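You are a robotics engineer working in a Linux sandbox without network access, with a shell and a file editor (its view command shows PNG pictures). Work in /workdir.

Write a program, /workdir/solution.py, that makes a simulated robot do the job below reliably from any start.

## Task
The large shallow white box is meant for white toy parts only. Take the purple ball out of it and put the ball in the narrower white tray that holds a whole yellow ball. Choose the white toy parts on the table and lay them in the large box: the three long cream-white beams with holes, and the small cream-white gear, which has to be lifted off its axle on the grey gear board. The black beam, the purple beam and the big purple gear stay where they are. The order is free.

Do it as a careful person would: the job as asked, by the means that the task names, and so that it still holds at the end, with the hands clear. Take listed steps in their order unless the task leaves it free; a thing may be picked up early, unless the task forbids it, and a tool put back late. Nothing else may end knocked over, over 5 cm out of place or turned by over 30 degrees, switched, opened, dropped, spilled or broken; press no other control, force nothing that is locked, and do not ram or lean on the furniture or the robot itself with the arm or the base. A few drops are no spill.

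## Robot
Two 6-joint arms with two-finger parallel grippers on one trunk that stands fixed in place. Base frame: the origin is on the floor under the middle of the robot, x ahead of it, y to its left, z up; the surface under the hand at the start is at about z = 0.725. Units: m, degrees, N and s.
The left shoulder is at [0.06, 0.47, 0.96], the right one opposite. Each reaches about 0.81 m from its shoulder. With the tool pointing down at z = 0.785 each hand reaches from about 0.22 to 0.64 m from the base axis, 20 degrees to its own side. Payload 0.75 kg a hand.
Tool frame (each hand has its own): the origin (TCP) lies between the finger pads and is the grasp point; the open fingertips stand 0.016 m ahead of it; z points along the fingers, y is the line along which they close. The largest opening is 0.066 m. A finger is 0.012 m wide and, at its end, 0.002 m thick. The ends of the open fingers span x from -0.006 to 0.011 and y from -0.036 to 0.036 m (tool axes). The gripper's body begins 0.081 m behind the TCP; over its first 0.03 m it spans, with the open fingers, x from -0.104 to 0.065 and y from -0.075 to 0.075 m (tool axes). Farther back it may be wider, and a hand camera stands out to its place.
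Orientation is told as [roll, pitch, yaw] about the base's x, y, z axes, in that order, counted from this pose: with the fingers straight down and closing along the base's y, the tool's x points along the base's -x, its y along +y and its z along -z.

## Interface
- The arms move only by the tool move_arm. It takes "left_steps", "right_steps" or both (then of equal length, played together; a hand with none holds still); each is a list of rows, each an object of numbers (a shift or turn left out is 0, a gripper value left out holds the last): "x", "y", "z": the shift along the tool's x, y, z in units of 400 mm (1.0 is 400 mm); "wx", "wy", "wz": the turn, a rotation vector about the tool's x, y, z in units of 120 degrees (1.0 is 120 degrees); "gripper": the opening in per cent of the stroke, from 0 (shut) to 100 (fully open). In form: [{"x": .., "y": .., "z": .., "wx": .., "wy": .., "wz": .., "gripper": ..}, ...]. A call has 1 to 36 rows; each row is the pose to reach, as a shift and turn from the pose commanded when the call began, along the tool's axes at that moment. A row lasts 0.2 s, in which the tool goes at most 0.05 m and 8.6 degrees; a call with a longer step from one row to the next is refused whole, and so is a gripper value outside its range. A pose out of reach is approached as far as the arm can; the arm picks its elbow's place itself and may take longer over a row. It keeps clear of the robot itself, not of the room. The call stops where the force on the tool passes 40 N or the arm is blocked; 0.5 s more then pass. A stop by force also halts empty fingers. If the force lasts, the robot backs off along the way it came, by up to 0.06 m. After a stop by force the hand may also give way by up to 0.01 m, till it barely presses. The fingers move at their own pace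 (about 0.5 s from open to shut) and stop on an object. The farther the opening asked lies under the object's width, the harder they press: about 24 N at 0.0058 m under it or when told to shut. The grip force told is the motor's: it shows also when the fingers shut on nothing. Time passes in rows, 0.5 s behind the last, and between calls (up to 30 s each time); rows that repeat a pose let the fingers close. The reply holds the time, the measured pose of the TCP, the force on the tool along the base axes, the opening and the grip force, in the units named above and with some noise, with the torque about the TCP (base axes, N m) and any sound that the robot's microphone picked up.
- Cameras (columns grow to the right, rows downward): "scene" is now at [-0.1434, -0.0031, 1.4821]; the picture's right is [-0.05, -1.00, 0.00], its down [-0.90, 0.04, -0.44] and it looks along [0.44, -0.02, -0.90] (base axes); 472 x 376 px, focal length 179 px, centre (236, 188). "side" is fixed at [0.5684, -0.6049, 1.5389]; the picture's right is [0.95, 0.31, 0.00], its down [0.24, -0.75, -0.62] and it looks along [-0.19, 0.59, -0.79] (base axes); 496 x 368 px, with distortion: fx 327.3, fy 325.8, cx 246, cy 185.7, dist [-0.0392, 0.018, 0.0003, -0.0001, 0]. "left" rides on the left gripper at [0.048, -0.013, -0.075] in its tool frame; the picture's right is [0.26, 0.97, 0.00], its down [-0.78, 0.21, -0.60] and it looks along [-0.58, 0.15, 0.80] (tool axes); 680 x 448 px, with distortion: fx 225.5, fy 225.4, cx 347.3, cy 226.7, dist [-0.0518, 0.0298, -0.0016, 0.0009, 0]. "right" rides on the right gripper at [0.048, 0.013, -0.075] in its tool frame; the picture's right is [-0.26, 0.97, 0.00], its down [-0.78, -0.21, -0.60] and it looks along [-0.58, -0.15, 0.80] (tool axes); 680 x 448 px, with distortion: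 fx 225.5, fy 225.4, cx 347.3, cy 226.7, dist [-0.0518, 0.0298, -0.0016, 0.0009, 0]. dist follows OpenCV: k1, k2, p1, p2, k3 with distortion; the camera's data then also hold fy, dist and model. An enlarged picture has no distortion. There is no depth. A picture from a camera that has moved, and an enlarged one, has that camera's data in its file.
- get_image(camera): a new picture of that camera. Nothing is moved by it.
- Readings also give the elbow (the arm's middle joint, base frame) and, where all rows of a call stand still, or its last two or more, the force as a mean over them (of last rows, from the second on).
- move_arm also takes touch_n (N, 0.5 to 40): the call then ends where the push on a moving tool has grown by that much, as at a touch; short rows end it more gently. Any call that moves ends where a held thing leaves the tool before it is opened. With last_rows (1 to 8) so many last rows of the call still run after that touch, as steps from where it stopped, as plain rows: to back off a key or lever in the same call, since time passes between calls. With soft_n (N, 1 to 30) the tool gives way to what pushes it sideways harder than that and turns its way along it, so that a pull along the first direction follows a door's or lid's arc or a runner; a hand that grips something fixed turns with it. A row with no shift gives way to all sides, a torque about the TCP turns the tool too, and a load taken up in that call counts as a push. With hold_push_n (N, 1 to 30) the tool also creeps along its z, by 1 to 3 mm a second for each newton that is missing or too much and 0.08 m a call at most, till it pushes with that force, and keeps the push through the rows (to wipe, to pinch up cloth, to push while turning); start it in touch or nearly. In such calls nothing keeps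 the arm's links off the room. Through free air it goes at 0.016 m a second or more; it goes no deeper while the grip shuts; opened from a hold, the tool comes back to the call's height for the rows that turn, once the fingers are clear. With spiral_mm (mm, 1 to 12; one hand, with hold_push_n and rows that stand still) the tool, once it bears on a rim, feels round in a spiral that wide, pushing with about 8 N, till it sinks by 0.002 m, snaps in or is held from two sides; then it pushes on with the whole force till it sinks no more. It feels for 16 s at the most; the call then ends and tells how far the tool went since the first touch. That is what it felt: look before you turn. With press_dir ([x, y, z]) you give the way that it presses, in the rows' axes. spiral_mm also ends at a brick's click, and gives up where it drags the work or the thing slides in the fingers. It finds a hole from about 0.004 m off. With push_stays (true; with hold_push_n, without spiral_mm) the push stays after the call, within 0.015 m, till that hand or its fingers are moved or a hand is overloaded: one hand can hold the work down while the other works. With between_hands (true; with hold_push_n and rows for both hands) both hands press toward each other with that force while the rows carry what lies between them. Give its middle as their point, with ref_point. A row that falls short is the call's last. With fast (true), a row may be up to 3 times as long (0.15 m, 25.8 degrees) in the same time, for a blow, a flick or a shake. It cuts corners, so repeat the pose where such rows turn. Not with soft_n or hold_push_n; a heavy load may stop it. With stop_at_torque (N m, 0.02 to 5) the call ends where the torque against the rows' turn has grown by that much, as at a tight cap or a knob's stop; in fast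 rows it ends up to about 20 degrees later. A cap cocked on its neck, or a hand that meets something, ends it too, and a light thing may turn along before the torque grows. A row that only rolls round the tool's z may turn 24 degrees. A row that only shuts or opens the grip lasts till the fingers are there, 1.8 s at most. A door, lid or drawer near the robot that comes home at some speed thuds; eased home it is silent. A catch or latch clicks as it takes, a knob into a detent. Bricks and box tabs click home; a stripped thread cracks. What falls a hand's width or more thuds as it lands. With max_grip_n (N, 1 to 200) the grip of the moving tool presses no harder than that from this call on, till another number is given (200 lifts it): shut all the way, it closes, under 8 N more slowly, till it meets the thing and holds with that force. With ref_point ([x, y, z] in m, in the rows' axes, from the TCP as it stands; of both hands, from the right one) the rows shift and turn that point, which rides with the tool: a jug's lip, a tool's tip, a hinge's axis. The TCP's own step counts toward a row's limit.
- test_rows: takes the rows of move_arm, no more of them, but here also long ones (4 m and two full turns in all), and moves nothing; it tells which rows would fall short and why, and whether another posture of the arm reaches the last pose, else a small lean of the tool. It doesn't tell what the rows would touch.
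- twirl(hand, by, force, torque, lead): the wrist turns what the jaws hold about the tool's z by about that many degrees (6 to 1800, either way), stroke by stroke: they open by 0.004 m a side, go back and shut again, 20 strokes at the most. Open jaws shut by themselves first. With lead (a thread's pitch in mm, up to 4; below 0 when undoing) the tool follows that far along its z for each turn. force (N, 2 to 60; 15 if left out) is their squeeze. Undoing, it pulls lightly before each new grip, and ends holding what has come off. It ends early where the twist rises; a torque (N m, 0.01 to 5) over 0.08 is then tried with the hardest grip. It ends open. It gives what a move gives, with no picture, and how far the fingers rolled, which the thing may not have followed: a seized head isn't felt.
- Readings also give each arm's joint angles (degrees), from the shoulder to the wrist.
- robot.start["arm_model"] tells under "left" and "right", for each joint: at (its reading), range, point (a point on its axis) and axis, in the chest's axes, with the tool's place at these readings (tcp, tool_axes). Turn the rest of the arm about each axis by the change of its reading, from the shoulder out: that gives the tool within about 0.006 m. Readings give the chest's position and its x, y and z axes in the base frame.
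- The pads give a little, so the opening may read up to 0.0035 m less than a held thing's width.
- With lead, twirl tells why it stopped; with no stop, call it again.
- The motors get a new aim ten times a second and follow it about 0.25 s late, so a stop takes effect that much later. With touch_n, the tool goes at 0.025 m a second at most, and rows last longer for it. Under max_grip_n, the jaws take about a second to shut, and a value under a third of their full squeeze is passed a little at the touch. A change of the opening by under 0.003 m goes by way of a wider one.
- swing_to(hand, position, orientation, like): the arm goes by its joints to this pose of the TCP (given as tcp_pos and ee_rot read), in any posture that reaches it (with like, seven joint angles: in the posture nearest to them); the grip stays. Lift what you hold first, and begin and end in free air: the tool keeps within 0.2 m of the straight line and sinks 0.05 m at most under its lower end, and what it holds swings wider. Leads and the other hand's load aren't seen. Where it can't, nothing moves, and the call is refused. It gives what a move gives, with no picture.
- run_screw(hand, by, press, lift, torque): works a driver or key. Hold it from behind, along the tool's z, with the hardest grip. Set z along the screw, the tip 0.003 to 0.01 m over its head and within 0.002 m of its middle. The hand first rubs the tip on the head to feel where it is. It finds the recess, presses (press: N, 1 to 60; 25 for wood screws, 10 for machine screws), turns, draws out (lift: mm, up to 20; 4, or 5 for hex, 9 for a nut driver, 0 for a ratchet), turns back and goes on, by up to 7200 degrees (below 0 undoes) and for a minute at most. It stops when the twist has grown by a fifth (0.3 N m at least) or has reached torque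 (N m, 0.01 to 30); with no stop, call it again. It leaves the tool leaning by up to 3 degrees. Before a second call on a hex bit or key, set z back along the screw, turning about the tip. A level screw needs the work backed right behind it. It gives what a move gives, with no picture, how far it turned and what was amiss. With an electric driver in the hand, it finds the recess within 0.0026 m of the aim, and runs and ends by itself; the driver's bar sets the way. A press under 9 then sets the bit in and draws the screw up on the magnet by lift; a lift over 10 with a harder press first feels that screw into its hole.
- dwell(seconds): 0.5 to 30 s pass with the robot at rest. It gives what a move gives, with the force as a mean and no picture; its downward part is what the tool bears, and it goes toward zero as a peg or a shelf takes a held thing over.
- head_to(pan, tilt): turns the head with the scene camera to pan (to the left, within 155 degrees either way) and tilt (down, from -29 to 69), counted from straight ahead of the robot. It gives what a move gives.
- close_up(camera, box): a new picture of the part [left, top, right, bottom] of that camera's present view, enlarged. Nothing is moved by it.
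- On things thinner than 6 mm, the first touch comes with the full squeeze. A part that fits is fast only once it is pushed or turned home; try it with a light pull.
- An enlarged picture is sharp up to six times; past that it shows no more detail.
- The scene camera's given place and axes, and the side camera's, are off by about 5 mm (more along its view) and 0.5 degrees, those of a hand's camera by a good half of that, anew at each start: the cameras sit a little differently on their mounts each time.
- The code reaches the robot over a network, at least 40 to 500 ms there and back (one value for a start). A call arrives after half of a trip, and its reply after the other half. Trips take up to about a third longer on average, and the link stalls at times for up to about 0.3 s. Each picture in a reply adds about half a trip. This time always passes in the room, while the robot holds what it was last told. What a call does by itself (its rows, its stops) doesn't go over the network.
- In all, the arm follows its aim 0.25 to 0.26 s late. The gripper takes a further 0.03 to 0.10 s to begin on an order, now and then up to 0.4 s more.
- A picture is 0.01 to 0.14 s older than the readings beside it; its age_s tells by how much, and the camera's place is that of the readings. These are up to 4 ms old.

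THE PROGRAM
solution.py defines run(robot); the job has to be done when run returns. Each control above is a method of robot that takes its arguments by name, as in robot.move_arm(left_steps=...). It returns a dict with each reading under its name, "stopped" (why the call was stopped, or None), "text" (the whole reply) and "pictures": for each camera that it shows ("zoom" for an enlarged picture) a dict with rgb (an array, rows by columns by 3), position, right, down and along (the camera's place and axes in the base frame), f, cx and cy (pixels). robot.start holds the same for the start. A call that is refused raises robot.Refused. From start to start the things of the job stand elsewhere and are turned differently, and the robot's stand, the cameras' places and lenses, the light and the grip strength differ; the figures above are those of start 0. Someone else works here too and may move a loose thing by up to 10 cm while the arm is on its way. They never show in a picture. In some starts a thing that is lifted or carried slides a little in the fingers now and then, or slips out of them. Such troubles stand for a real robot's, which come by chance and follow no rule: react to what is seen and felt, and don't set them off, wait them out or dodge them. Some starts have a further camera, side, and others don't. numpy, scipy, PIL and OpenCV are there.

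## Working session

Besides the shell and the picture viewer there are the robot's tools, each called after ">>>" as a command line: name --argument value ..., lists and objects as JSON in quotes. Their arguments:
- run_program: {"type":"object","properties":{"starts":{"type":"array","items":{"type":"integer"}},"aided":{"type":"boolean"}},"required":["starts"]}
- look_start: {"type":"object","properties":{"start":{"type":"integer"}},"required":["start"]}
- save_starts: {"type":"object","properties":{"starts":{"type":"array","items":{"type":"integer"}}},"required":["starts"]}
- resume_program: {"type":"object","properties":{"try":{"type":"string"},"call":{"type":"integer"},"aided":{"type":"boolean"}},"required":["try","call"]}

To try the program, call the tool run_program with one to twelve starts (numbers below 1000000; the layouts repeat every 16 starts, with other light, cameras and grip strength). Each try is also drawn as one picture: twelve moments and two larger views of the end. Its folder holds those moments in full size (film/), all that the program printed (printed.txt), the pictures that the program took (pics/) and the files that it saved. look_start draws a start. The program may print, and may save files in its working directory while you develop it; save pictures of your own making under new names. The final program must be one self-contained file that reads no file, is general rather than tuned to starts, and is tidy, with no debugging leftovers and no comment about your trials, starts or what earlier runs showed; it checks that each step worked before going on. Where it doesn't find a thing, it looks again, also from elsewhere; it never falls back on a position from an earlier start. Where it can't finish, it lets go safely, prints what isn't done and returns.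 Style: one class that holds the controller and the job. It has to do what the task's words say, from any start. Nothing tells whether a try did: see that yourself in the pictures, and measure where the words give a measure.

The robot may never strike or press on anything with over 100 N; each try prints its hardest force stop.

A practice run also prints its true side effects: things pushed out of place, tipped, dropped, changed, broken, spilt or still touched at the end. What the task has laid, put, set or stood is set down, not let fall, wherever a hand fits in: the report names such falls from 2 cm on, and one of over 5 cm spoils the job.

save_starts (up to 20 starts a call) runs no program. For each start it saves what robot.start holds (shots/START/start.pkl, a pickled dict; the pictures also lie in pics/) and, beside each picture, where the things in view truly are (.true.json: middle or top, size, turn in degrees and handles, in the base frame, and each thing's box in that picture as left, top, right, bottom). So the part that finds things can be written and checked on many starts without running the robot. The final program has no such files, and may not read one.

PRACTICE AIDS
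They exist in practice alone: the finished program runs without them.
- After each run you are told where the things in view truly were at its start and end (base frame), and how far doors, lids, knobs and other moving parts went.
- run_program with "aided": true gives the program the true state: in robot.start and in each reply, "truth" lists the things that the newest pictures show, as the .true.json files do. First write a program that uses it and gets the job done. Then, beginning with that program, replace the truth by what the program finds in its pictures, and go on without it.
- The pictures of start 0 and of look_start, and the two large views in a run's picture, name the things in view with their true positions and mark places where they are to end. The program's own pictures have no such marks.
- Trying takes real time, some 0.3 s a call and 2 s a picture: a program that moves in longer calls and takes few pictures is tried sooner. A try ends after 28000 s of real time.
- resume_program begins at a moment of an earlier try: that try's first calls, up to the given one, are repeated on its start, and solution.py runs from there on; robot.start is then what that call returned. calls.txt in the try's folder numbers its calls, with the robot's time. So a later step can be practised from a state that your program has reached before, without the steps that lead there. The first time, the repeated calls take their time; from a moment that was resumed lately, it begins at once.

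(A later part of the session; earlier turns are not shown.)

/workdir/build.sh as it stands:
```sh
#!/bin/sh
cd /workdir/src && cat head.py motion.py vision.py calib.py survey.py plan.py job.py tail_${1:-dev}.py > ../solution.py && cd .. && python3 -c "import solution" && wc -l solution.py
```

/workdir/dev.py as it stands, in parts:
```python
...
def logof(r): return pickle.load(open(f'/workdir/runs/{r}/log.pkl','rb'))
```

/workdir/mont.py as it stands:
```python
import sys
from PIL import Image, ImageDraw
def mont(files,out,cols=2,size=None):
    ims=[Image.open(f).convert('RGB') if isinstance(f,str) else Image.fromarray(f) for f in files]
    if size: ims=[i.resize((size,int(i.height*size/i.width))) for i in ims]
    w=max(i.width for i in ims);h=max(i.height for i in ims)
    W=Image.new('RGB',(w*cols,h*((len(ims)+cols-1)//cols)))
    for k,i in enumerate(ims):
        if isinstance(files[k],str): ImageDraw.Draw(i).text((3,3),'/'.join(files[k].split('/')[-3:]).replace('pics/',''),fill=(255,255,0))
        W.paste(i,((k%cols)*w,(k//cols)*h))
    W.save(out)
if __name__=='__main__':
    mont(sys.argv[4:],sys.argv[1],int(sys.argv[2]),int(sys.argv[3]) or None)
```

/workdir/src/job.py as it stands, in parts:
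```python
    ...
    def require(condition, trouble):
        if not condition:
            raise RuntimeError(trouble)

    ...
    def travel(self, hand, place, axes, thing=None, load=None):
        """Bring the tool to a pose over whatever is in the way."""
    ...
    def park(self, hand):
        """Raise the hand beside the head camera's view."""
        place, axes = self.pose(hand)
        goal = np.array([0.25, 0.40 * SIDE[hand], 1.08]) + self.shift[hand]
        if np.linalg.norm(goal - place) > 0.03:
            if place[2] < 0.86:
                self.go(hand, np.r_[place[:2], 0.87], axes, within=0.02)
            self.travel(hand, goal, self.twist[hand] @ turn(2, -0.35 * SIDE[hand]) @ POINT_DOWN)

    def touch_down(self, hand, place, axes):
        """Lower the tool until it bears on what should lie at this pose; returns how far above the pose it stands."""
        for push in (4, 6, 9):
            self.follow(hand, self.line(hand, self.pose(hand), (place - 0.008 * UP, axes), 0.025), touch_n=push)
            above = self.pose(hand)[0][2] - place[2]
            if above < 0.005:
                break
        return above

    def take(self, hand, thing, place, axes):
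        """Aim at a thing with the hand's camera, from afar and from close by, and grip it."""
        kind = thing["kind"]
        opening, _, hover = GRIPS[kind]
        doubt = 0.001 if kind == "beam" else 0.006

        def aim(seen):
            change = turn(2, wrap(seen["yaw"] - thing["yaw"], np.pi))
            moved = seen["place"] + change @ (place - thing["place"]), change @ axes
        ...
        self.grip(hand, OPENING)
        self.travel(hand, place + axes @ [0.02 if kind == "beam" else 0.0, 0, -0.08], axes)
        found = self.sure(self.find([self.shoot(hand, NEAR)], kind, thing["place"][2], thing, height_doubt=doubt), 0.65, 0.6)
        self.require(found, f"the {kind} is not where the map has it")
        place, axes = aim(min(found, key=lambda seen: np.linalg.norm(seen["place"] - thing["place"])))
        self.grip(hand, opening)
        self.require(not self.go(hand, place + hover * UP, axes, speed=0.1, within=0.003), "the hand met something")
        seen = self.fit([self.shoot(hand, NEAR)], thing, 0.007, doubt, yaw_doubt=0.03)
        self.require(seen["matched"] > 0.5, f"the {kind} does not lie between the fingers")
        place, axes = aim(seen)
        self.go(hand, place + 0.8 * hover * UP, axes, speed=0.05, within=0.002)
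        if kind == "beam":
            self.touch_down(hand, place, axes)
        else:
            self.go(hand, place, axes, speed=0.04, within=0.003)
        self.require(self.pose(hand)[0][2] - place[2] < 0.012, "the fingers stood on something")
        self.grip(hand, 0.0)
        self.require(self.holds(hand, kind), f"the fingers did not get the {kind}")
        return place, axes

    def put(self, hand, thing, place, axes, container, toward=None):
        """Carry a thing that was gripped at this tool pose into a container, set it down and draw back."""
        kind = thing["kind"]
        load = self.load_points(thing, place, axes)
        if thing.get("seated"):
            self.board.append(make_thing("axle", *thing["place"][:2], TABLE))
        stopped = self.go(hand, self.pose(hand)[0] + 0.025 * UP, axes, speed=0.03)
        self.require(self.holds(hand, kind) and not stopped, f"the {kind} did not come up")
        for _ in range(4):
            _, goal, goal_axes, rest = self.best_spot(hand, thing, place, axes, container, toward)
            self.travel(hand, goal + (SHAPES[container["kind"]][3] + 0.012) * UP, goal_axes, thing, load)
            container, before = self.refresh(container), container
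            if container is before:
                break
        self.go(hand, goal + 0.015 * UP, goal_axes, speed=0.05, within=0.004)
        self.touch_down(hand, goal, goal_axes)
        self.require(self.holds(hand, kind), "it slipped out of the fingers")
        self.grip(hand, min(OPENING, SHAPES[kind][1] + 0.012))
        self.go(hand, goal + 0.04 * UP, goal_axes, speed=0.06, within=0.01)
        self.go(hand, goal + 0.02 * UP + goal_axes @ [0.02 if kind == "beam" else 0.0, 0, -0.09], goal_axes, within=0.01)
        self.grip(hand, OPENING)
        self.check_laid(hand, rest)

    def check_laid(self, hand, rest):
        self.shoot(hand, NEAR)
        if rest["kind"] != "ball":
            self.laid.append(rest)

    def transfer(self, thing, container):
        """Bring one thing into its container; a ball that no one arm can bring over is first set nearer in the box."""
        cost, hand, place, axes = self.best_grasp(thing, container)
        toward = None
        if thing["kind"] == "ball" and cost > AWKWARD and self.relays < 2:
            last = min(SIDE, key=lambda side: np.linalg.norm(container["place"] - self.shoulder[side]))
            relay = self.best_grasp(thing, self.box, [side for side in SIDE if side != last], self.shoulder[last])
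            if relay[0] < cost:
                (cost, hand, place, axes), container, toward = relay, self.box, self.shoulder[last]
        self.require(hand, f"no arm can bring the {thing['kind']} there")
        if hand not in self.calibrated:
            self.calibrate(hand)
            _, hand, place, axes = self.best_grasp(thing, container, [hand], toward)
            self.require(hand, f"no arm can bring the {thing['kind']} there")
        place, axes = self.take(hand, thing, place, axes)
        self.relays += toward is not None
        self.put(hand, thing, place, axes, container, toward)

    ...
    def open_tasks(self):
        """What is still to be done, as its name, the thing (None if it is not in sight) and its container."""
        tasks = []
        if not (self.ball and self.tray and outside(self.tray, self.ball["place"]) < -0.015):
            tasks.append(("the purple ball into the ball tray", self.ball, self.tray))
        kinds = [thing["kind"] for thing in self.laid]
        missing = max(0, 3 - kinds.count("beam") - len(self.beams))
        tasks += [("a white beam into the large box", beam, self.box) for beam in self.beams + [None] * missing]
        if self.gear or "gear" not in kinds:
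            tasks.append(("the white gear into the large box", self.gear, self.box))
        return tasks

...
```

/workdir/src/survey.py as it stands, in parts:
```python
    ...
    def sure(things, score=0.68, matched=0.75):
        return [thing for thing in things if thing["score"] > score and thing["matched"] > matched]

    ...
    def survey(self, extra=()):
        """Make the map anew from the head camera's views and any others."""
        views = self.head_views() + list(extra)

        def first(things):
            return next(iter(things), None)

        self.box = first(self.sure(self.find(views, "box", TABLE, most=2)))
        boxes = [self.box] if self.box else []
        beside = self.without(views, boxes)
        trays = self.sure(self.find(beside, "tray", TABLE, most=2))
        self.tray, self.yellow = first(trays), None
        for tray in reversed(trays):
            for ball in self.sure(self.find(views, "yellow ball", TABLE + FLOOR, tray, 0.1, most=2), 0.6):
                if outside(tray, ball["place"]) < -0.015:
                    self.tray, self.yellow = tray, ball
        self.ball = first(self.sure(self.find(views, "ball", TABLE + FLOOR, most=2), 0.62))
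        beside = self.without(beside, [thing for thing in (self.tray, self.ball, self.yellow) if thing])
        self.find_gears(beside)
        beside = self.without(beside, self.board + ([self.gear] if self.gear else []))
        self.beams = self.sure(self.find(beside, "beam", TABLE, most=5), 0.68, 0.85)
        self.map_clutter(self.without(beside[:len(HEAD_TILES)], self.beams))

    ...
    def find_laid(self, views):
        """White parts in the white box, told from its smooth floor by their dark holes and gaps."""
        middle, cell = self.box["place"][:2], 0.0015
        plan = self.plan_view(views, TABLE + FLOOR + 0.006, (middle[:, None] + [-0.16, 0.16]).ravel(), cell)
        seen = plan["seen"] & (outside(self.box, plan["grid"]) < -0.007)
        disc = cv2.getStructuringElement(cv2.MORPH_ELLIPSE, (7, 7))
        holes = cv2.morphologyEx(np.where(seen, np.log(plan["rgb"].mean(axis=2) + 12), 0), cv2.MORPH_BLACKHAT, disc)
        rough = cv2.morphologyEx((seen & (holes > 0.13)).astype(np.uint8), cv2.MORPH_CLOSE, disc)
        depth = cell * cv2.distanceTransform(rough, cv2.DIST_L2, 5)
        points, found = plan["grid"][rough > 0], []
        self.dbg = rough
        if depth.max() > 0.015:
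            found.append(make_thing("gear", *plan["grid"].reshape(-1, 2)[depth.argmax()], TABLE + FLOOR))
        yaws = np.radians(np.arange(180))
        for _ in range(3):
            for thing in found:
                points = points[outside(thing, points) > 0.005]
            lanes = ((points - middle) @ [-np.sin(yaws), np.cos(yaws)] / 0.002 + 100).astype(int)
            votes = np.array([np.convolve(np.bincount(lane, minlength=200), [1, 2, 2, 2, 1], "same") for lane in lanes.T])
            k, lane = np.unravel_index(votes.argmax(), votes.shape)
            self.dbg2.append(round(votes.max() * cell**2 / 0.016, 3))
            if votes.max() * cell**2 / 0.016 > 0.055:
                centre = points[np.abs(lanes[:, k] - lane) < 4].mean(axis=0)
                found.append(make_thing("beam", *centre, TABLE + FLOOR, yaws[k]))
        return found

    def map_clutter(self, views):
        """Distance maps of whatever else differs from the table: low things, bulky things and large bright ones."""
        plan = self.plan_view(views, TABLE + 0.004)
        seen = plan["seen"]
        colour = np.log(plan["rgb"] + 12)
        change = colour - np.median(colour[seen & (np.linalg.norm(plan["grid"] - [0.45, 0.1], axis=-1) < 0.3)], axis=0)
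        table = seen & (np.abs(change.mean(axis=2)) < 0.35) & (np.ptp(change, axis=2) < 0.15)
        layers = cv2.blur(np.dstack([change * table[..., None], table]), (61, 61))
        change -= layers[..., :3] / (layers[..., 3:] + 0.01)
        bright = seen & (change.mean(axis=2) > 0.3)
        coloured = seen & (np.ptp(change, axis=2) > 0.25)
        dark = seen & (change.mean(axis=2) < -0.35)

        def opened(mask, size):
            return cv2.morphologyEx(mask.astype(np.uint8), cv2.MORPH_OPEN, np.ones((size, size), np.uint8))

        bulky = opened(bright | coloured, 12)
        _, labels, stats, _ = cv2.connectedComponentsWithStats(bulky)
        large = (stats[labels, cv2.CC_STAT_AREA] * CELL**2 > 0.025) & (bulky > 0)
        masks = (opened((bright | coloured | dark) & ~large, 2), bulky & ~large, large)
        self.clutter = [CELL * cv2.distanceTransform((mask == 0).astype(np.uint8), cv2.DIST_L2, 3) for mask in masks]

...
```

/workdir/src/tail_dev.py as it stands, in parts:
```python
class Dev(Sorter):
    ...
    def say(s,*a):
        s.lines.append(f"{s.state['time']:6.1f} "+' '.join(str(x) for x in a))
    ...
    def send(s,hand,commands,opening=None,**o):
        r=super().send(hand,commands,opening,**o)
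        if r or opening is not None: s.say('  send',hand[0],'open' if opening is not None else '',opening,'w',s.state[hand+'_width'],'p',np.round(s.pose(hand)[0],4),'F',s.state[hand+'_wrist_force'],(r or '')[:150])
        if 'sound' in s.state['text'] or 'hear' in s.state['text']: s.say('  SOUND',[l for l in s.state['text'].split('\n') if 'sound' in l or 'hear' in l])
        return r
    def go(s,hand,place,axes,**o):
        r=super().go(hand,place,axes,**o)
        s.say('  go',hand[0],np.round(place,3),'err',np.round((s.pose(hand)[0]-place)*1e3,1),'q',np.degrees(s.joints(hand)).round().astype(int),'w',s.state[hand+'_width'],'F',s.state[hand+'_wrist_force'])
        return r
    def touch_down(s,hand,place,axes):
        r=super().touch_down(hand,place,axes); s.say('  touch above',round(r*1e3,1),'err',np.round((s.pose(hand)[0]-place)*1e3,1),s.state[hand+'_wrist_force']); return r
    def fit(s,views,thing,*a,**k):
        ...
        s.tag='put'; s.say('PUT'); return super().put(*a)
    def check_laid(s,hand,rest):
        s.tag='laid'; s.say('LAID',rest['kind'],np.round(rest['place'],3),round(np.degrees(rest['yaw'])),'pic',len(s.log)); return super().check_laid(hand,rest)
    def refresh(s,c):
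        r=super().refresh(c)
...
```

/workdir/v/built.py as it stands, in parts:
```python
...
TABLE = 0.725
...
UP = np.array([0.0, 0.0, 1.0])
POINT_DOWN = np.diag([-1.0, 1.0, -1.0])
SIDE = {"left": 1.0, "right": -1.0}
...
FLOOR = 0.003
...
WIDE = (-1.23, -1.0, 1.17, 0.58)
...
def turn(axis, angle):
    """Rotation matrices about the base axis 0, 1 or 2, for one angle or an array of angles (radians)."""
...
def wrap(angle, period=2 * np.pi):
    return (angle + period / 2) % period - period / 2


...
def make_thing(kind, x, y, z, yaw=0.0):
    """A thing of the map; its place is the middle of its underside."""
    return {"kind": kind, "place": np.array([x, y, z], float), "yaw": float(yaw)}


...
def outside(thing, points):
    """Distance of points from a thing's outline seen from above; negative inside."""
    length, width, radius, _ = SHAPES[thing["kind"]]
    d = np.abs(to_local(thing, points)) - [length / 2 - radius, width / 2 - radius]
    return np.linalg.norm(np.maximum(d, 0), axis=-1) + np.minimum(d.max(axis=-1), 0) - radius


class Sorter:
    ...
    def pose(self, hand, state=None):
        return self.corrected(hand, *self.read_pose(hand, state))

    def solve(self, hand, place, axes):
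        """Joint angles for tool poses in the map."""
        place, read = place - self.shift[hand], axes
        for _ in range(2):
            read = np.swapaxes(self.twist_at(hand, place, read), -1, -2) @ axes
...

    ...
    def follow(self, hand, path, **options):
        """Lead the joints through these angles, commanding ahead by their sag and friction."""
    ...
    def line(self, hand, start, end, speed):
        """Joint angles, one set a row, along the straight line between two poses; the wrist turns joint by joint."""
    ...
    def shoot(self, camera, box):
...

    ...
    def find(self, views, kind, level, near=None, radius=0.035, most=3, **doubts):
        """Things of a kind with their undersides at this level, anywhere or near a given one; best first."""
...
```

View /workdir/v/laid.png

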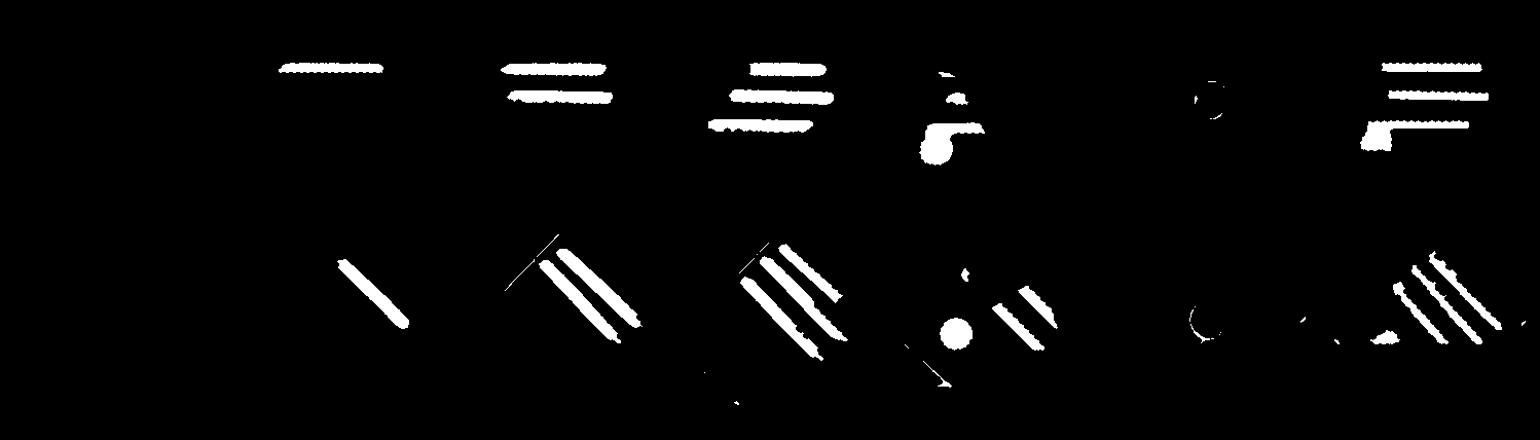

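```bash
cd /workdir && python3 - <<'EOF'
p='src/survey.py'; s=open(p).read()
old=s[s.index("        depth = cell * cv2.distanceTransform(rough"):s.index("    def map_clutter(")]
new='''        yaws, found = np.radians(np.arange(180)), []
        for _ in range(3):
            points = plan["grid"][rough > 0]
            lanes = ((points - middle) @ [-np.sin(yaws), np.cos(yaws)] / 0.002 + 100).astype(int)
            votes = np.array([np.convolve(np.bincount(lane, minlength=200), [1, 2, 2, 2, 1], "same") for lane in lanes.T])
            k, lane = np.unravel_index(votes.argmax(), votes.shape)
            if votes.max() * cell**2 / 0.016 > 0.07:
                found.append(make_thing("beam", *points[np.abs(lanes[:, k] - lane) < 4].mean(axis=0), TABLE + FLOOR, yaws[k]))
                rough[outside(found[-1], plan["grid"]) < 0.004] = 0
        depth = cell * cv2.distanceTransform(rough, cv2.DIST_L2, 5)
        if depth.max() > 0.013:
            found.append(make_thing("gear", *plan["grid"].reshape(-1, 2)[depth.argmax()], TABLE + FLOOR))
        return found

'''
s=s.replace(old,new)
s=s.replace('''        self.ball = first(self.sure(self.find(views, "ball", TABLE + FLOOR, most=2), 0.62))
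''','''        delivered = self.ball if self.ball and self.ball.get("delivered") else None
        self.ball = first(self.sure(self.find(views, "ball", TABLE + FLOOR, most=2), 0.62)) or delivered
''')
open(p,'w').write(s)

p='src/job.py'; s=open(p).read()
s=s.replace('''self.travel(hand, goal, self.twist[hand] @ turn(2, -0.35 * SIDE[hand]) @ POINT_DOWN)''','''self.travel(hand, goal, turn(2, -0.35 * SIDE[hand]) @ POINT_DOWN)''')
old=s[s.index("    def touch_down("):s.index("    def take(")]
new='''    def touch_down(self, hand, place, axes):
        """Lower the tool in short steps until it no longer follows, near a pose where it should come to bear."""
        self.go(hand, place + 0.005 * UP, axes, speed=0.04, within=0.02)
        for _ in range(7):
            start = self.pose(hand)
            path = self.line(hand, start, (np.r_[place[:2], start[0][2] - 0.004], axes), 0.025)
            step = self.solve(hand, start[0] - 0.004 * UP, start[1]) - self.solve(hand, *start)
            if self.follow(hand, path):
                return
            if start[0][2] - self.pose(hand)[0][2] < 0.0012:
                self.send(hand, [self.command[hand] - step])
                return

'''
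s=s.replace(old,new)
s=s.replace('''        self.require(seen["matched"] > 0.5, f"the {kind} does not lie between the fingers")
''','''        self.require(seen["matched"] > 0.5, f"the {kind} does not lie between the fingers")
        if kind == "beam":
            along = turn(2, seen["yaw"])[:, 0]
            seen["place"] = seen["place"] - along * (along @ (seen["place"] - thing["place"]))
''')
old=s[s.index("    def check_laid("):s.index("    def transfer(")]
new='''    def check_laid(self, hand, rest, container):
        """See with the hand's camera that a thing lies where it was set down, and note it."""
        views = [self.shoot(hand, WIDE)]
        if rest["kind"] == "ball":
            found = self.sure(self.find(views, "ball", TABLE + FLOOR, rest, 0.1, most=1), 0.6, 0.6)
            self.require(found and outside(container, found[0]["place"]) < -0.015, "the ball did not stay where it was put")
            self.ball = dict(found[0], delivered=container["kind"] == "tray")
        else:
            found = [thing for thing in self.find_laid(views) if thing["kind"] == rest["kind"]]
            found.sort(key=lambda thing: outside(rest, thing["place"]))
            self.require(found and outside(rest, found[0]["place"]) < 0.012, f"the {rest['kind']} is not seen in the box")
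            self.laid.append(found[0])

'''
s=s.replace(old,new)
s=s.replace("self.check_laid(hand, rest)","self.check_laid(hand, rest, container)")
old=s[s.index("        kinds = [thing[\"kind\"] for thing in self.laid]"):s.index("        return tasks")]
new='''        kinds = [thing["kind"] for thing in self.laid]
        if self.gear or "gear" not in kinds:
            tasks.append(("the white gear into the large box", self.gear, self.box))
        missing = max(0, 3 - kinds.count("beam") - len(self.beams))
        tasks += [("a white beam into the large box", beam, self.box) for beam in self.beams + [None] * missing]
'''
s=s.replace(old,new)
open(p,'w').write(s)

p='src/tail_dev.py'; s=open(p).read()
s=s.replace('''r=super().touch_down(hand,place,axes); s.say('  touch above',round(r*1e3,1),'err',''','''r=super().touch_down(hand,place,axes); s.say('  touch err',''')
s=s.replace('''    def check_laid(s,hand,rest):
        s.tag='laid'; s.say('LAID',rest['kind'],np.round(rest['place'],3),round(np.degrees(rest['yaw'])),'pic',len(s.log)); return super().check_laid(hand,rest)
''','''    def check_laid(s,hand,rest,c):
        s.tag='laid'; s.say('LAID',rest['kind'],np.round(rest['place'],3),round(np.degrees(rest['yaw'])),'pic',len(s.log)); super().check_laid(hand,rest,c)
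        t=s.ball if rest['kind']=='ball' else s.laid[-1]; s.say('  seen off',np.round((t['place']-rest['place'])*1e3),round(np.degrees(wrap(t['yaw']-rest['yaw'],np.pi))))
    def scout(s):
        s.tag='scout'; s.say('SCOUT'); return super().scout()
''')
open(p,'w').write(s)
EOF
cat > tr.sh <<'EOF'
#!/bin/sh
# usage: tr.sh RUN [pattern]
grep -E "${2:-PLAN|TROUBLE|CAL|MOVED|SCOUT|SOUND|stopped|seen off|touch}" /workdir/runs/$1/trace.txt | cut -c1-${3:-170} | sed 's/  */ /g'
EOF
chmod +x tr.sh; ./build.sh
```

```text
1139 solution.py
```

>>> run_program --starts '[0,1,2,3,5,6]' --aided true

```text
start 0: the program ran to its end; ended at 300 s after 189 calls; force stops 0; side effects: none; picture: runs/009_start0/film.png
truly, at the start (base frame, m): plastic ball middle [0.3, -0.07, 0.755], turned -90.0 degrees; white ball tray top [0.582, 0.204, 0.728], turned 57.0 degrees; long kit beam middle [0.261, -0.289, 0.729], turned -85.0 degrees; white empty parts tray top [0.3, -0.07, 0.728], turned -90.0 degrees; long kit beam middle [0.461, -0.331, 0.729], turned -105.0 degrees; long kit beam middle [0.38, -0.3, 0.729], turned -90.0 degrees; small gear middle [0.59, -0.105, 0.758], turned -90.0 degrees; empty parts tray middle [0.3, -0.07, 0.74], turned -90.0 degrees; long kit beam middle [0.29, -0.3, 0.729], turned -90.0 degrees; plastic ball middle [0.534, 0.16, 0.755], turned 59.0 degrees; big gear middle [0.59, -0.055, 0.758], turned -90.0 degrees; gear board middle [0.59, -0.08, 0.747], turned -90.0 degrees; ball tray middle [0.582, 0.204, 0.742], turned 57.0 degrees
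truly, at the end (base frame, m): plastic ball middle [0.594, 0.228, 0.755], turned -27.0 degrees; white ball tray top [0.582, 0.204, 0.728], turned 57.0 degrees; long kit beam middle [0.295, -0.155, 0.733], turned 179.0 degrees; white empty parts tray top [0.303, -0.08, 0.728], turned -90.0 degrees; long kit beam middle [0.301, -0.063, 0.733], turned 180.0 degrees; long kit beam middle [0.301, -0.118, 0.733], turned -180.0 degrees; small gear middle [0.334, -0.016, 0.732], turned -144.0 degrees; printer front flap middle [0.52, 0.575, 0.935], turned to -0.0 degrees (shut 0.0, open 88.0); long kit beam middle [0.29, -0.3, 0.729], turned -90.0 degrees; print key middle [0.624, 0.427, 1.151], slid to -0.0 (shut 0.0, open 0.002); stop key middle [0.626, 0.394, 1.151], slid to -0.0 (shut 0.0, open 0.002); funnel middle [0.32, 0.64, 0.787], turned -90.0 degrees
truly, parts that move: printer front flap turns from 0 (shut) to 88 (open) degrees: -0 at the start, -0 to -0 on the way, -0 at the end; print key slides from 0 (shut) to 2 (open) mm: -0 at the start, -0 to -0 on the way, -0 at the end; stop key slides from 0 (shut) to 2 (open) mm: -0 at the start, -0 to -0 on the way, -0 at the end; printer power switch turns from 0 (shut) to 24 (open) degrees: 24 at the start, 24 to 24 on the way, 24 at the end; printer paper drawer slides from 0 (shut) to 310 (open) mm: 0 at the start, 0 to 0 on the way, 0 at the end

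start 1: the program ran to its end; ended at 359 s after 259 calls; force stops 0; side effects: none; picture: runs/009_start1/film.png
truly, at the start (base frame, m): plastic ball middle [0.398, -0.12, 0.755], turned -90.0 degrees; white ball tray top [0.613, 0.081, 0.728], turned -89.0 degrees; long kit beam middle [0.268, -0.267, 0.729], turned 92.0 degrees; white empty parts tray top [0.398, -0.12, 0.728], turned -90.0 degrees; long kit beam middle [0.639, -0.307, 0.729], turned 124.0 degrees; long kit beam middle [0.504, -0.364, 0.729], turned -100.0 degrees; small gear middle [0.64, -0.155, 0.758], turned -90.0 degrees; empty parts tray middle [0.398, -0.12, 0.74], turned -90.0 degrees; long kit beam middle [0.388, -0.35, 0.729], turned -90.0 degrees; ball tray middle [0.613, 0.081, 0.742], turned -89.0 degrees; plastic ball middle [0.627, 0.144, 0.755], turned -87.0 degrees; big gear middle [0.64, -0.105, 0.758], turned -90.0 degrees; gear board middle [0.64, -0.13, 0.747], turned -90.0 degrees
truly, at the end (base frame, m): plastic ball middle [0.589, 0.075, 0.755], turned -43.0 degrees; white ball tray top [0.614, 0.08, 0.728], turned -88.0 degrees; long kit beam middle [0.348, -0.121, 0.733], turned 90.0 degrees; white empty parts tray top [0.406, -0.12, 0.728], turned -90.0 degrees; long kit beam middle [0.465, -0.102, 0.733], turned -89.0 degrees; long kit beam middle [0.379, -0.145, 0.733], turned -90.0 degrees; small gear middle [0.424, -0.065, 0.732], turned -58.0 degrees; printer front flap middle [0.57, 0.525, 0.935], turned to -0.0 degrees (shut 0.0, open 88.0); long kit beam middle [0.388, -0.35, 0.729], turned -90.0 degrees; funnel middle [0.37, 0.59, 0.787], turned -90.0 degrees
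truly, parts that move: printer front flap turns from 0 (shut) to 88 (open) degrees: -0 at the start, -0 to -0 on the way, -0 at the end; printer power switch turns from 0 (shut) to 24 (open) degrees: 24 at the start, 24 to 24 on the way, 24 at the end; printer paper drawer slides from 0 (shut) to 310 (open) mm: 0 at the start, 0 to 0 on the way, 0 at the end

start 2: the program ran to its end; ended at 210 s after 143 calls; force stops 2, the hardest at 40 N; side effects: gear board was pushed out of place; picture: runs/009_start2/film.png
truly, at the start (base frame, m): plastic ball middle [0.368, -0.12, 0.755], turned -90.0 degrees; white ball tray top [0.556, 0.153, 0.728], turned 71.0 degrees; long kit beam middle [0.296, -0.37, 0.729], turned -115.0 degrees; white empty parts tray top [0.368, -0.12, 0.728], turned -90.0 degrees; long kit beam middle [0.606, -0.369, 0.729], turned 152.0 degrees; long kit beam middle [0.448, -0.35, 0.729], turned -90.0 degrees; small gear middle [0.64, -0.155, 0.758], turned -90.0 degrees; long kit beam middle [0.358, -0.35, 0.729], turned -90.0 degrees; plastic ball middle [0.521, 0.099, 0.755], turned 73.0 degrees; empty parts tray middle [0.368, -0.12, 0.74], turned -90.0 degrees; ball tray middle [0.556, 0.153, 0.742], turned 71.0 degrees; big gear middle [0.64, -0.105, 0.758], turned -90.0 degrees; gear board middle [0.64, -0.13, 0.747], turned -90.0 degrees; printer power switch middle [0.57, 0.341, 0.791], turned to 24.0 degrees (shut 0.0, open 24.0)
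truly, at the end (base frame, m): plastic ball middle [0.562, 0.186, 0.755], turned -64.0 degrees; white ball tray top [0.556, 0.153, 0.728], turned 71.0 degrees; long kit beam middle [0.296, -0.37, 0.729], turned -115.0 degrees; white empty parts tray top [0.363, -0.105, 0.728], turned -87.0 degrees; long kit beam middle [0.606, -0.369, 0.729], turned 152.0 degrees; long kit beam middle [0.448, -0.35, 0.729], turned -90.0 degrees; small gear middle [0.386, -0.049, 0.775], turned -169.0 degrees; long kit beam middle [0.358, -0.35, 0.729], turned -90.0 degrees; printer front flap middle [0.57, 0.525, 0.935], turned to -0.0 degrees (shut 0.0, open 88.0); funnel middle [0.37, 0.59, 0.787], turned -90.0 degrees; printer power switch middle [0.57, 0.341, 0.791], turned to 24.0 degrees (shut 0.0, open 24.0)
truly, parts that move: printer power switch turns from 0 (shut) to 24 (open) degrees: 24 at the start, 24 to 24 on the way, 24 at the end; printer front flap turns from 0 (shut) to 88 (open) degrees: -0 at the start, -0 to -0 on the way, -0 at the end; printer paper drawer slides from 0 (shut) to 310 (open) mm: 0 at the start, 0 to 0 on the way, 0 at the end
Trying again: the gear is not where the map has it
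Trying again: the gear is not where the map has it
Trying again: the gear is not where the map has it
Trying again: it slipped out of the fingers
Not done: the white gear into the large box
Not done: a white beam into the large box
Not done: a white beam into the large box
Not done: a white beam into the large box

start 3: the program ran to its end; ended at 350 s after 248 calls; force stops 0; side effects: none; picture: runs/009_start3/film.png
truly, at the start (base frame, m): plastic ball middle [0.38, -0.164, 0.755], turned -90.0 degrees; white ball tray top [0.562, 0.063, 0.728], turned -91.0 degrees; long kit beam middle [0.254, -0.392, 0.729], turned -62.0 degrees; white empty parts tray top [0.38, -0.164, 0.728], turned -90.0 degrees; long kit beam middle [0.6, -0.333, 0.729], turned -75.0 degrees; long kit beam middle [0.561, -0.436, 0.729], turned -175.0 degrees; small gear middle [0.59, -0.155, 0.758], turned -90.0 degrees; empty parts tray middle [0.38, -0.164, 0.74], turned -90.0 degrees; long kit beam middle [0.37, -0.394, 0.729], turned -90.0 degrees; ball tray middle [0.562, 0.063, 0.742], turned -91.0 degrees; big gear middle [0.59, -0.105, 0.758], turned -90.0 degrees; plastic ball middle [0.579, 0.125, 0.755], turned -89.0 degrees; gear board middle [0.59, -0.13, 0.747], turned -90.0 degrees
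truly, at the end (base frame, m): plastic ball middle [0.557, 0.025, 0.755], turned -56.0 degrees; white ball tray top [0.562, 0.063, 0.728], turned -91.0 degrees; long kit beam middle [0.364, -0.064, 0.733], turned -180.0 degrees; white empty parts tray top [0.368, -0.16, 0.728], turned -89.0 degrees; long kit beam middle [0.312, -0.156, 0.733], turned -89.0 degrees; long kit beam middle [0.356, -0.171, 0.733], turned -90.0 degrees; small gear middle [0.408, -0.103, 0.732], turned -130.0 degrees; printer front flap middle [0.52, 0.525, 0.935], turned to -0.0 degrees (shut 0.0, open 88.0); long kit beam middle [0.37, -0.394, 0.729], turned -90.0 degrees; print key middle [0.624, 0.377, 1.151], slid to -0.0 (shut 0.0, open 0.002); stop key middle [0.626, 0.344, 1.151], slid to -0.0 (shut 0.0, open 0.002); funnel middle [0.32, 0.59, 0.787], turned -90.0 degrees; printer power switch middle [0.52, 0.341, 0.791], turned to 24.0 degrees (shut 0.0, open 24.0); empty parts tray middle [0.368, -0.16, 0.74], turned -89.0 degrees
truly, parts that move: printer front flap turns from 0 (shut) to 88 (open) degrees: -0 at the start, -0 to -0 on the way, -0 at the end; print key slides from 0 (shut) to 2 (open) mm: -0 at the start, -0 to -0 on the way, -0 at the end; stop key slides from 0 (shut) to 2 (open) mm: -0 at the start, -0 to -0 on the way, -0 at the end; printer power switch turns from 0 (shut) to 24 (open) degrees: 24 at the start, 24 to 24 on the way, 24 at the end
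Trying again: the ball did not stay where it was put
Trying again: the fingers did not get the beam

start 5: the program ran to its end; ended at 285 s after 195 calls; force stops 0; side effects: toner flap was changed; picture: runs/009_start5/film.png
truly, at the start (base frame, m): plastic ball middle [0.417, -0.07, 0.755], turned -90.0 degrees; white ball tray top [0.611, 0.188, 0.728], turned 13.0 degrees; long kit beam middle [0.231, -0.272, 0.729], turned 53.0 degrees; white empty parts tray top [0.417, -0.07, 0.728], turned -90.0 degrees; long kit beam middle [0.613, -0.317, 0.729], turned -100.0 degrees; long kit beam middle [0.557, -0.257, 0.729], turned -85.0 degrees; small gear middle [0.59, -0.105, 0.758], turned -90.0 degrees; empty parts tray middle [0.417, -0.07, 0.74], turned -90.0 degrees; plastic ball middle [0.546, 0.189, 0.755], turned 15.0 degrees; long kit beam middle [0.407, -0.3, 0.729], turned -90.0 degrees; big gear middle [0.59, -0.055, 0.758], turned -90.0 degrees; gear board middle [0.59, -0.08, 0.747], turned -90.0 degrees; ball tray middle [0.611, 0.188, 0.742], turned 13.0 degrees
truly, at the end (base frame, m): plastic ball middle [0.648, 0.192, 0.755], turned -80.0 degrees; white ball tray top [0.611, 0.188, 0.728], turned 13.0 degrees; long kit beam middle [0.231, -0.272, 0.729], turned 53.0 degrees; white empty parts tray top [0.417, -0.08, 0.728], turned -90.0 degrees; long kit beam middle [0.422, -0.113, 0.733], turned -177.0 degrees; long kit beam middle [0.423, -0.159, 0.733], turned -178.0 degrees; small gear middle [0.386, -0.013, 0.732], turned -155.0 degrees; printer front flap middle [0.503, 0.574, 0.935], turned to 9.8 degrees (shut 0.0, open 88.0); print key middle [0.624, 0.427, 1.151], slid to -0.0 (shut 0.0, open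 0.002); stop key middle [0.626, 0.394, 1.151], slid to -0.0 (shut 0.0, open 0.002); long kit beam middle [0.407, -0.3, 0.729], turned -90.0 degrees; funnel middle [0.32, 0.64, 0.787], turned -90.0 degrees
truly, parts that move: printer front flap turns from 0 (shut) to 88 (open) degrees: -0 at the start, -0 to 10 on the way, 9.8 at the end; print key slides from 0 (shut) to 2 (open) mm: -0 at the start, -0 to -0 on the way, -0 at the end; stop key slides from 0 (shut) to 2 (open) mm: -0 at the start, -0 to -0 on the way, -0 at the end; printer power switch turns from 0 (shut) to 24 (open) degrees: 24 at the start, 24 to 24 on the way, 24 at the end; printer paper drawer slides from 0 (shut) to 310 (open) mm: 0 at the start, 0 to 0 on the way, 0 at the end
Trying again: the gear is not where the map has it
Not done: a white beam into the large box

start 6: the program ran to its end; ended at 273 s after 205 calls; force stops 0; side effects: none; picture: runs/009_start6/film.png
truly, at the start (base frame, m): plastic ball middle [0.378, -0.12, 0.755], turned -90.0 degrees; white ball tray top [0.628, 0.153, 0.728], turned -125.0 degrees; long kit beam middle [0.3, -0.358, 0.729], turned 120.0 degrees; white empty parts tray top [0.378, -0.12, 0.728], turned -90.0 degrees; long kit beam middle [0.65, -0.311, 0.729], turned 63.0 degrees; long kit beam middle [0.51, -0.295, 0.729], turned 92.0 degrees; small gear middle [0.64, -0.155, 0.758], turned -90.0 degrees; long kit beam middle [0.368, -0.35, 0.729], turned -90.0 degrees; empty parts tray middle [0.378, -0.12, 0.74], turned -90.0 degrees
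truly, at the end (base frame, m): plastic ball middle [0.62, 0.14, 0.755], turned -59.0 degrees; white ball tray top [0.628, 0.153, 0.728], turned -125.0 degrees; long kit beam middle [0.329, -0.131, 0.733], turned -88.0 degrees; white empty parts tray top [0.386, -0.121, 0.728], turned -90.0 degrees; long kit beam middle [0.453, -0.145, 0.733], turned 90.0 degrees; long kit beam middle [0.366, -0.112, 0.733], turned 92.0 degrees; small gear middle [0.417, -0.055, 0.732], turned -159.0 degrees; long kit beam middle [0.368, -0.35, 0.729], turned -90.0 degrees; printer front flap middle [0.57, 0.525, 0.935], turned to -0.0 degrees (shut 0.0, open 88.0); funnel middle [0.37, 0.59, 0.787], turned -90.0 degrees; print key middle [0.674, 0.377, 1.151], slid to -0.0 (shut 0.0, open 0.002); stop key middle [0.676, 0.344, 1.151], slid to -0.0 (shut 0.0, open 0.002)
truly, parts that move: printer front flap turns from 0 (shut) to 88 (open) degrees: -0 at the start, -0 to -0 on the way, -0 at the end; print key slides from 0 (shut) to 2 (open) mm: -0 at the start, -0 to -0 on the way, -0 at the end; stop key slides from 0 (shut) to 2 (open) mm: -0 at the start, -0 to -0 on the way, -0 at the end; printer power switch turns from 0 (shut) to 24 (open) degrees: 24 at the start, 24 to 24 on the way, 24 at the end; printer paper drawer slides from 0 (shut) to 310 (open) mm: 0 at the start, 0 to 0 on the way, 0 at the end
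```

```bash
cd /workdir && grep -v "  go " runs/009_start2/trace.txt | cut -c1-230 | sed 's/  */ /g' | sed -n 14,80p
```

```text
 29.0 send l open 0.066 w 0.0659 p [ 0.3459 -0.0753 0.8195] F [-3.9, 9.1, 5.0] 
 30.7 fit ball [ 0.3656 -0.1213 0.7306] d [ 2.4 2.3 -0.2] 0.0 s 0.99 m 1.0 v 1.0 pic 12
 35.3 send l open 0.0 w 0.0491 p [ 0.364 -0.1207 0.7601] F [-4.6, 8.0, 6.4] 
 35.3 PUT
 51.4 touch err [ 1.8 -1.3 4.8] [21.9, -11.7, 4.2]
 52.7 send l open 0.064 w 0.0638 p [0.5656 0.1891 0.7583] F [7.0, -4.0, 3.2] 
 57.2 send l open 0.066 w 0.0638 p [0.5564 0.1966 0.8648] F [20.1, -13.1, -4.3] 
 57.2 LAID ball [0.567 0.19 0.728] 0 pic 16
 57.2 fit ball [0.5689 0.1869 0.7289] d [-2.2 -0.7 0.9] 0.0 s 0.99 m 1.0 v 1.0 pic 16
 57.2 seen off [ 2. -3. 1.] 0
 62.5 SURVEY pic 17 box(0.365,-0.119,90|1.00,1.00) tray(0.555,0.155,71|0.99,1.00) ball(0.564,0.188,0|0.99,1.00) yellow ball(0.521,0.100,0|1.00,1.00) gear(0.639,-0.155,0|0.97,0.98) beam(0.604,-0.368,152|1.00,0.99) beam(0.447,-0.35
 62.5 PLAN gear box 5.37 right [-0.002 -0.004 0.01 ] pitch 34 roll 0 head 59
 67.3 send r open 0.066 w 0.0659 p [ 0.2497 -0.3998 1.0872] F [2.6, 1.4, 0.9] 
 73.7 fit box [ 0.3693 -0.0973 0.7254] d [ 5.1 -7.2 0.4] 0.2 s 0.84 m 0.97 v 0.78 pic 21
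 73.7 fit box [ 0.3688 -0.1123 0.7251] d [ -0.5 -15. -0.3] -0.0 s 0.84 m 1.0 v 0.78 pic 21
 73.7 fit box [ 0.3688 -0.1116 0.7242] d [ 0.1 0.6 -0.9] -0.0 s 0.84 m 1.0 v 1.31 pic 21
 73.7 fit box [ 0.3694 -0.1118 0.7253] d [ 0.6 -0.2 1.1] 0.0 s 0.84 m 0.82 v 8.07 pic 21
 73.7 fit box [ 0.3694 -0.1119 0.7253] d [ 0. -0.1 0. ] 0.0 s 0.84 m 0.83 v 8.07 pic 21
 73.7 CAL right twist [-2.1 2.1 2. ] shift [-4.3 -7.2 -0.3] mount [-6.6 0.7 4.7]
 73.7 PLAN gear box 5.42 right [-0.002 -0.004 0.01 ] pitch 34 roll 0 head 59
 77.0 send r open 0.066 w 0.0659 p [ 0.3467 -0.1418 0.8529] F [1.0, 1.8, 5.5] 
 80.7 fit gear [ 0.649 -0.1533 0.7514] d [ 0.8 2.7 -3.6] -0.0 s 0.97 m 0.54 v 1.0 pic 25
 80.7 TROUBLE the gear is not where the map has it pic 25
 87.5 SURVEY pic 26 box(0.365,-0.119,90|1.00,1.00) tray(0.555,0.155,71|0.99,1.00) ball(0.564,0.188,-0|0.99,1.00) yellow ball(0.521,0.100,0|1.00,1.00) gear(0.639,-0.155,0|0.97,0.98) beam(0.604,-0.368,152|1.00,1.00) beam(0.447,-0.3
 87.5 PLAN gear box 5.47 right [-0.002 -0.004 0.01 ] pitch 34 roll 0 head 59
 92.7 send r open 0.066 w 0.0659 p [ 0.2467 -0.4083 1.0738] F [-1.8, 1.2, 4.1] 
 98.1 fit gear [ 0.649 -0.154 0.7512] d [ 2.7 4. -3.7] -0.0 s 0.97 m 0.59 v 1.0 pic 29
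 98.1 TROUBLE the gear is not where the map has it pic 29
 104.7 SURVEY pic 30 box(0.365,-0.119,90|1.00,1.00) tray(0.555,0.155,71|0.99,1.00) ball(0.564,0.188,0|0.99,1.00) yellow ball(0.521,0.100,0|1.00,1.00) gear(0.639,-0.155,-0|0.97,0.97) beam(0.604,-0.368,152|1.00,0.99) beam(0.447,-0.3
 104.7 PLAN gear box 5.56 right [-0.002 -0.004 0.01 ] pitch 34 roll 0 head 59
 109.2 send r open 0.066 w 0.0659 p [ 0.2462 -0.409 1.0736] F [-1.2, 0.3, 4.1] 
 114.5 fit gear [ 0.6488 -0.1538 0.7512] d [ 2.6 4.1 -3.8] 0.0 s 0.97 m 0.59 v 1.0 pic 33
 114.5 TROUBLE the gear is not where the map has it pic 33
 121.2 SURVEY pic 34 box(0.365,-0.119,90|1.00,1.00) tray(0.555,0.155,71|0.99,1.00) ball(0.564,0.188,0|0.99,1.00) yellow ball(0.521,0.100,0|1.00,1.00) gear(0.639,-0.155,-0|0.97,0.99) beam(0.604,-0.368,152|1.00,1.00) beam(0.447,-0.3
 121.2 PLAN gear box 5.39 right [-0.002 -0.004 0.01 ] pitch 34 roll 0 head 59
 126.1 send r open 0.066 w 0.0659 p [ 0.2467 -0.4073 1.0745] F [-1.0, -1.1, 4.6] 
 131.5 fit gear [ 0.6405 -0.1641 0.7597] d [-5.7 -6.1 4.7] 0.0 s 0.97 m 0.95 v 1.0 pic 37
 133.0 send r open 0.06 w 0.0601 p [ 0.6164 -0.1971 0.8302] F [-19.9, -6.4, 4.5] 
 134.6 fit gear [ 0.6402 -0.1624 0.7614] d [-0.3 1.7 1.7] 0.0 s 0.97 m 0.94 v 1.0 pic 38
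 138.9 send r open 0.0 w 0.0423 p [ 0.6411 -0.1654 0.7707] F [-24.7, -8.9, 5.1] 
 138.9 PUT
 151.6 MOVED box [-14. 8. 0.] 2.5
 157.4 send r None w 0.0365 p [ 0.38 -0.0505 0.7719] F [1.6, 6.6, -5.1] stopped in row 5 (right hand): the force on the tool passed its limit at 40 N (the readings are from after the stop); the commanded pose is now the me
 160.9 send r None w 0.0354 p [ 0.3897 -0.0459 0.7719] F [-0.2, -0.8, 1.2] stopped in row 6 (right hand): the force on the tool passed its limit at 40 N (the readings are from after the stop); the commanded pose is now the me
 163.2 touch err [-0.9 -1.6 37.8] [6.6, 12.1, -11.7]
 163.2 TROUBLE it slipped out of the fingers pic 44
 164.6 send r open 0.0504 w 0.0504 p [ 0.3803 -0.0552 0.777 ] F [7.0, 12.5, -9.7] 
 171.1 SURVEY pic 45 box(0.360,-0.104,93|0.87,0.94) tray(0.555,0.155,71|0.99,1.00) ball(0.564,0.188,-0|0.99,1.00) yellow ball(0.521,0.100,0|1.00,1.00) beam(0.606,-0.370,152|1.00,1.00) beam(0.447,-0.349,91|0.98,1.00) beam(0.294,-0.
 171.1 SCOUT
 175.4 send r open 0.066 w 0.0659 p [ 0.2456 -0.4068 1.0809] F [0.4, -0.3, -8.8] 
 192.8 send l open 0.066 w 0.0638 p [0.2501 0.4113 1.0853] F [-0.2, -1.0, -1.0] 
 209.6 SURVEY pic 54 tray(0.555,0.156,70|0.99,0.78) ball(0.564,0.189,0|0.99,0.78) beam(0.295,-0.372,65|0.99,1.00) beam(0.447,-0.352,90|0.98,0.99) big gear(0.638,-0.103,0|0.95,0.90)
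```

View /workdir/runs/009_start2/film.png

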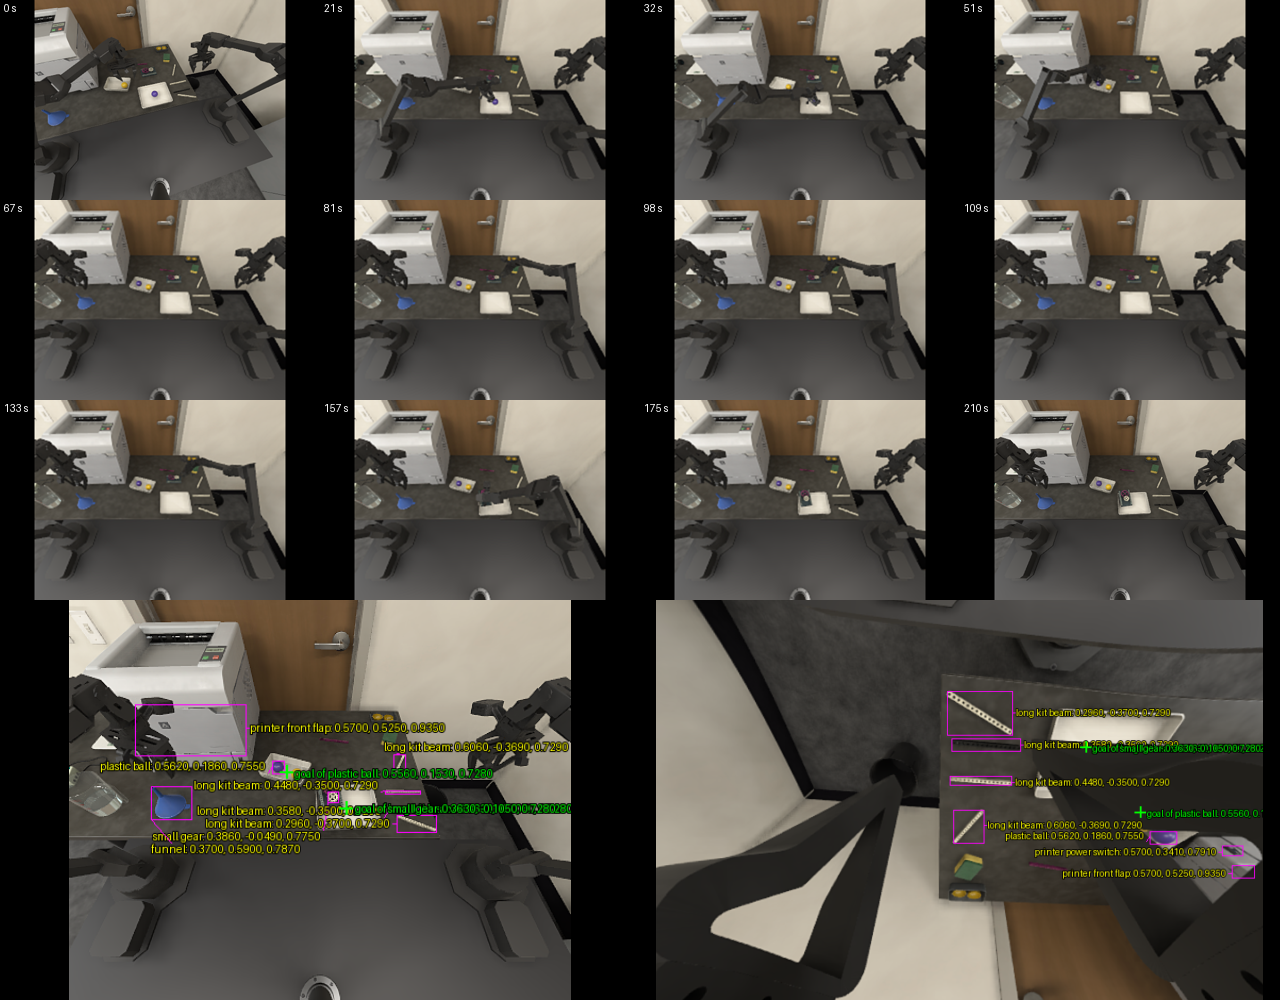

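```bash
cd /workdir && sed -n '/131.5 fit gear/,/163.2 TROUBLE/p' runs/009_start2/trace.txt | cut -c1-200 | sed 's/  */ /g'; python3 - <<'EOF'
from dev import *
L=logof('009_start2')
ims=[L[i]['pic']['rgb'] for i in (25,37,38,39,42,45)]
mont(ims,'v/a.png',3,520)
for i in (34,38,39,42,45):
    print(i,L[i]['camera'],[(t['name'],np.round(t.get('centre',t.get('top')),3).tolist()) for t in L[i]['truth'] if 'gear' in t['name']])
EOF
```

```text
34 scene [('small gear', [0.64, -0.155, 0.758])]
38 right [('small gear', [0.64, -0.155, 0.758]), ('big gear', [0.64, -0.105, 0.758]), ('gear board', [0.64, -0.13, 0.747])]
39 scene [('small gear', [0.406, -0.054, 0.777]), ('gear board', [0.424, -0.045, 0.77]), ('big gear', [0.445, -0.039, 0.789])]
42 scene [('small gear', [0.393, -0.052, 0.775]), ('gear board', [0.412, -0.045, 0.768]), ('big gear', [0.433, -0.04, 0.786])]
45 scene [('small gear', [0.386, -0.049, 0.775])]
```

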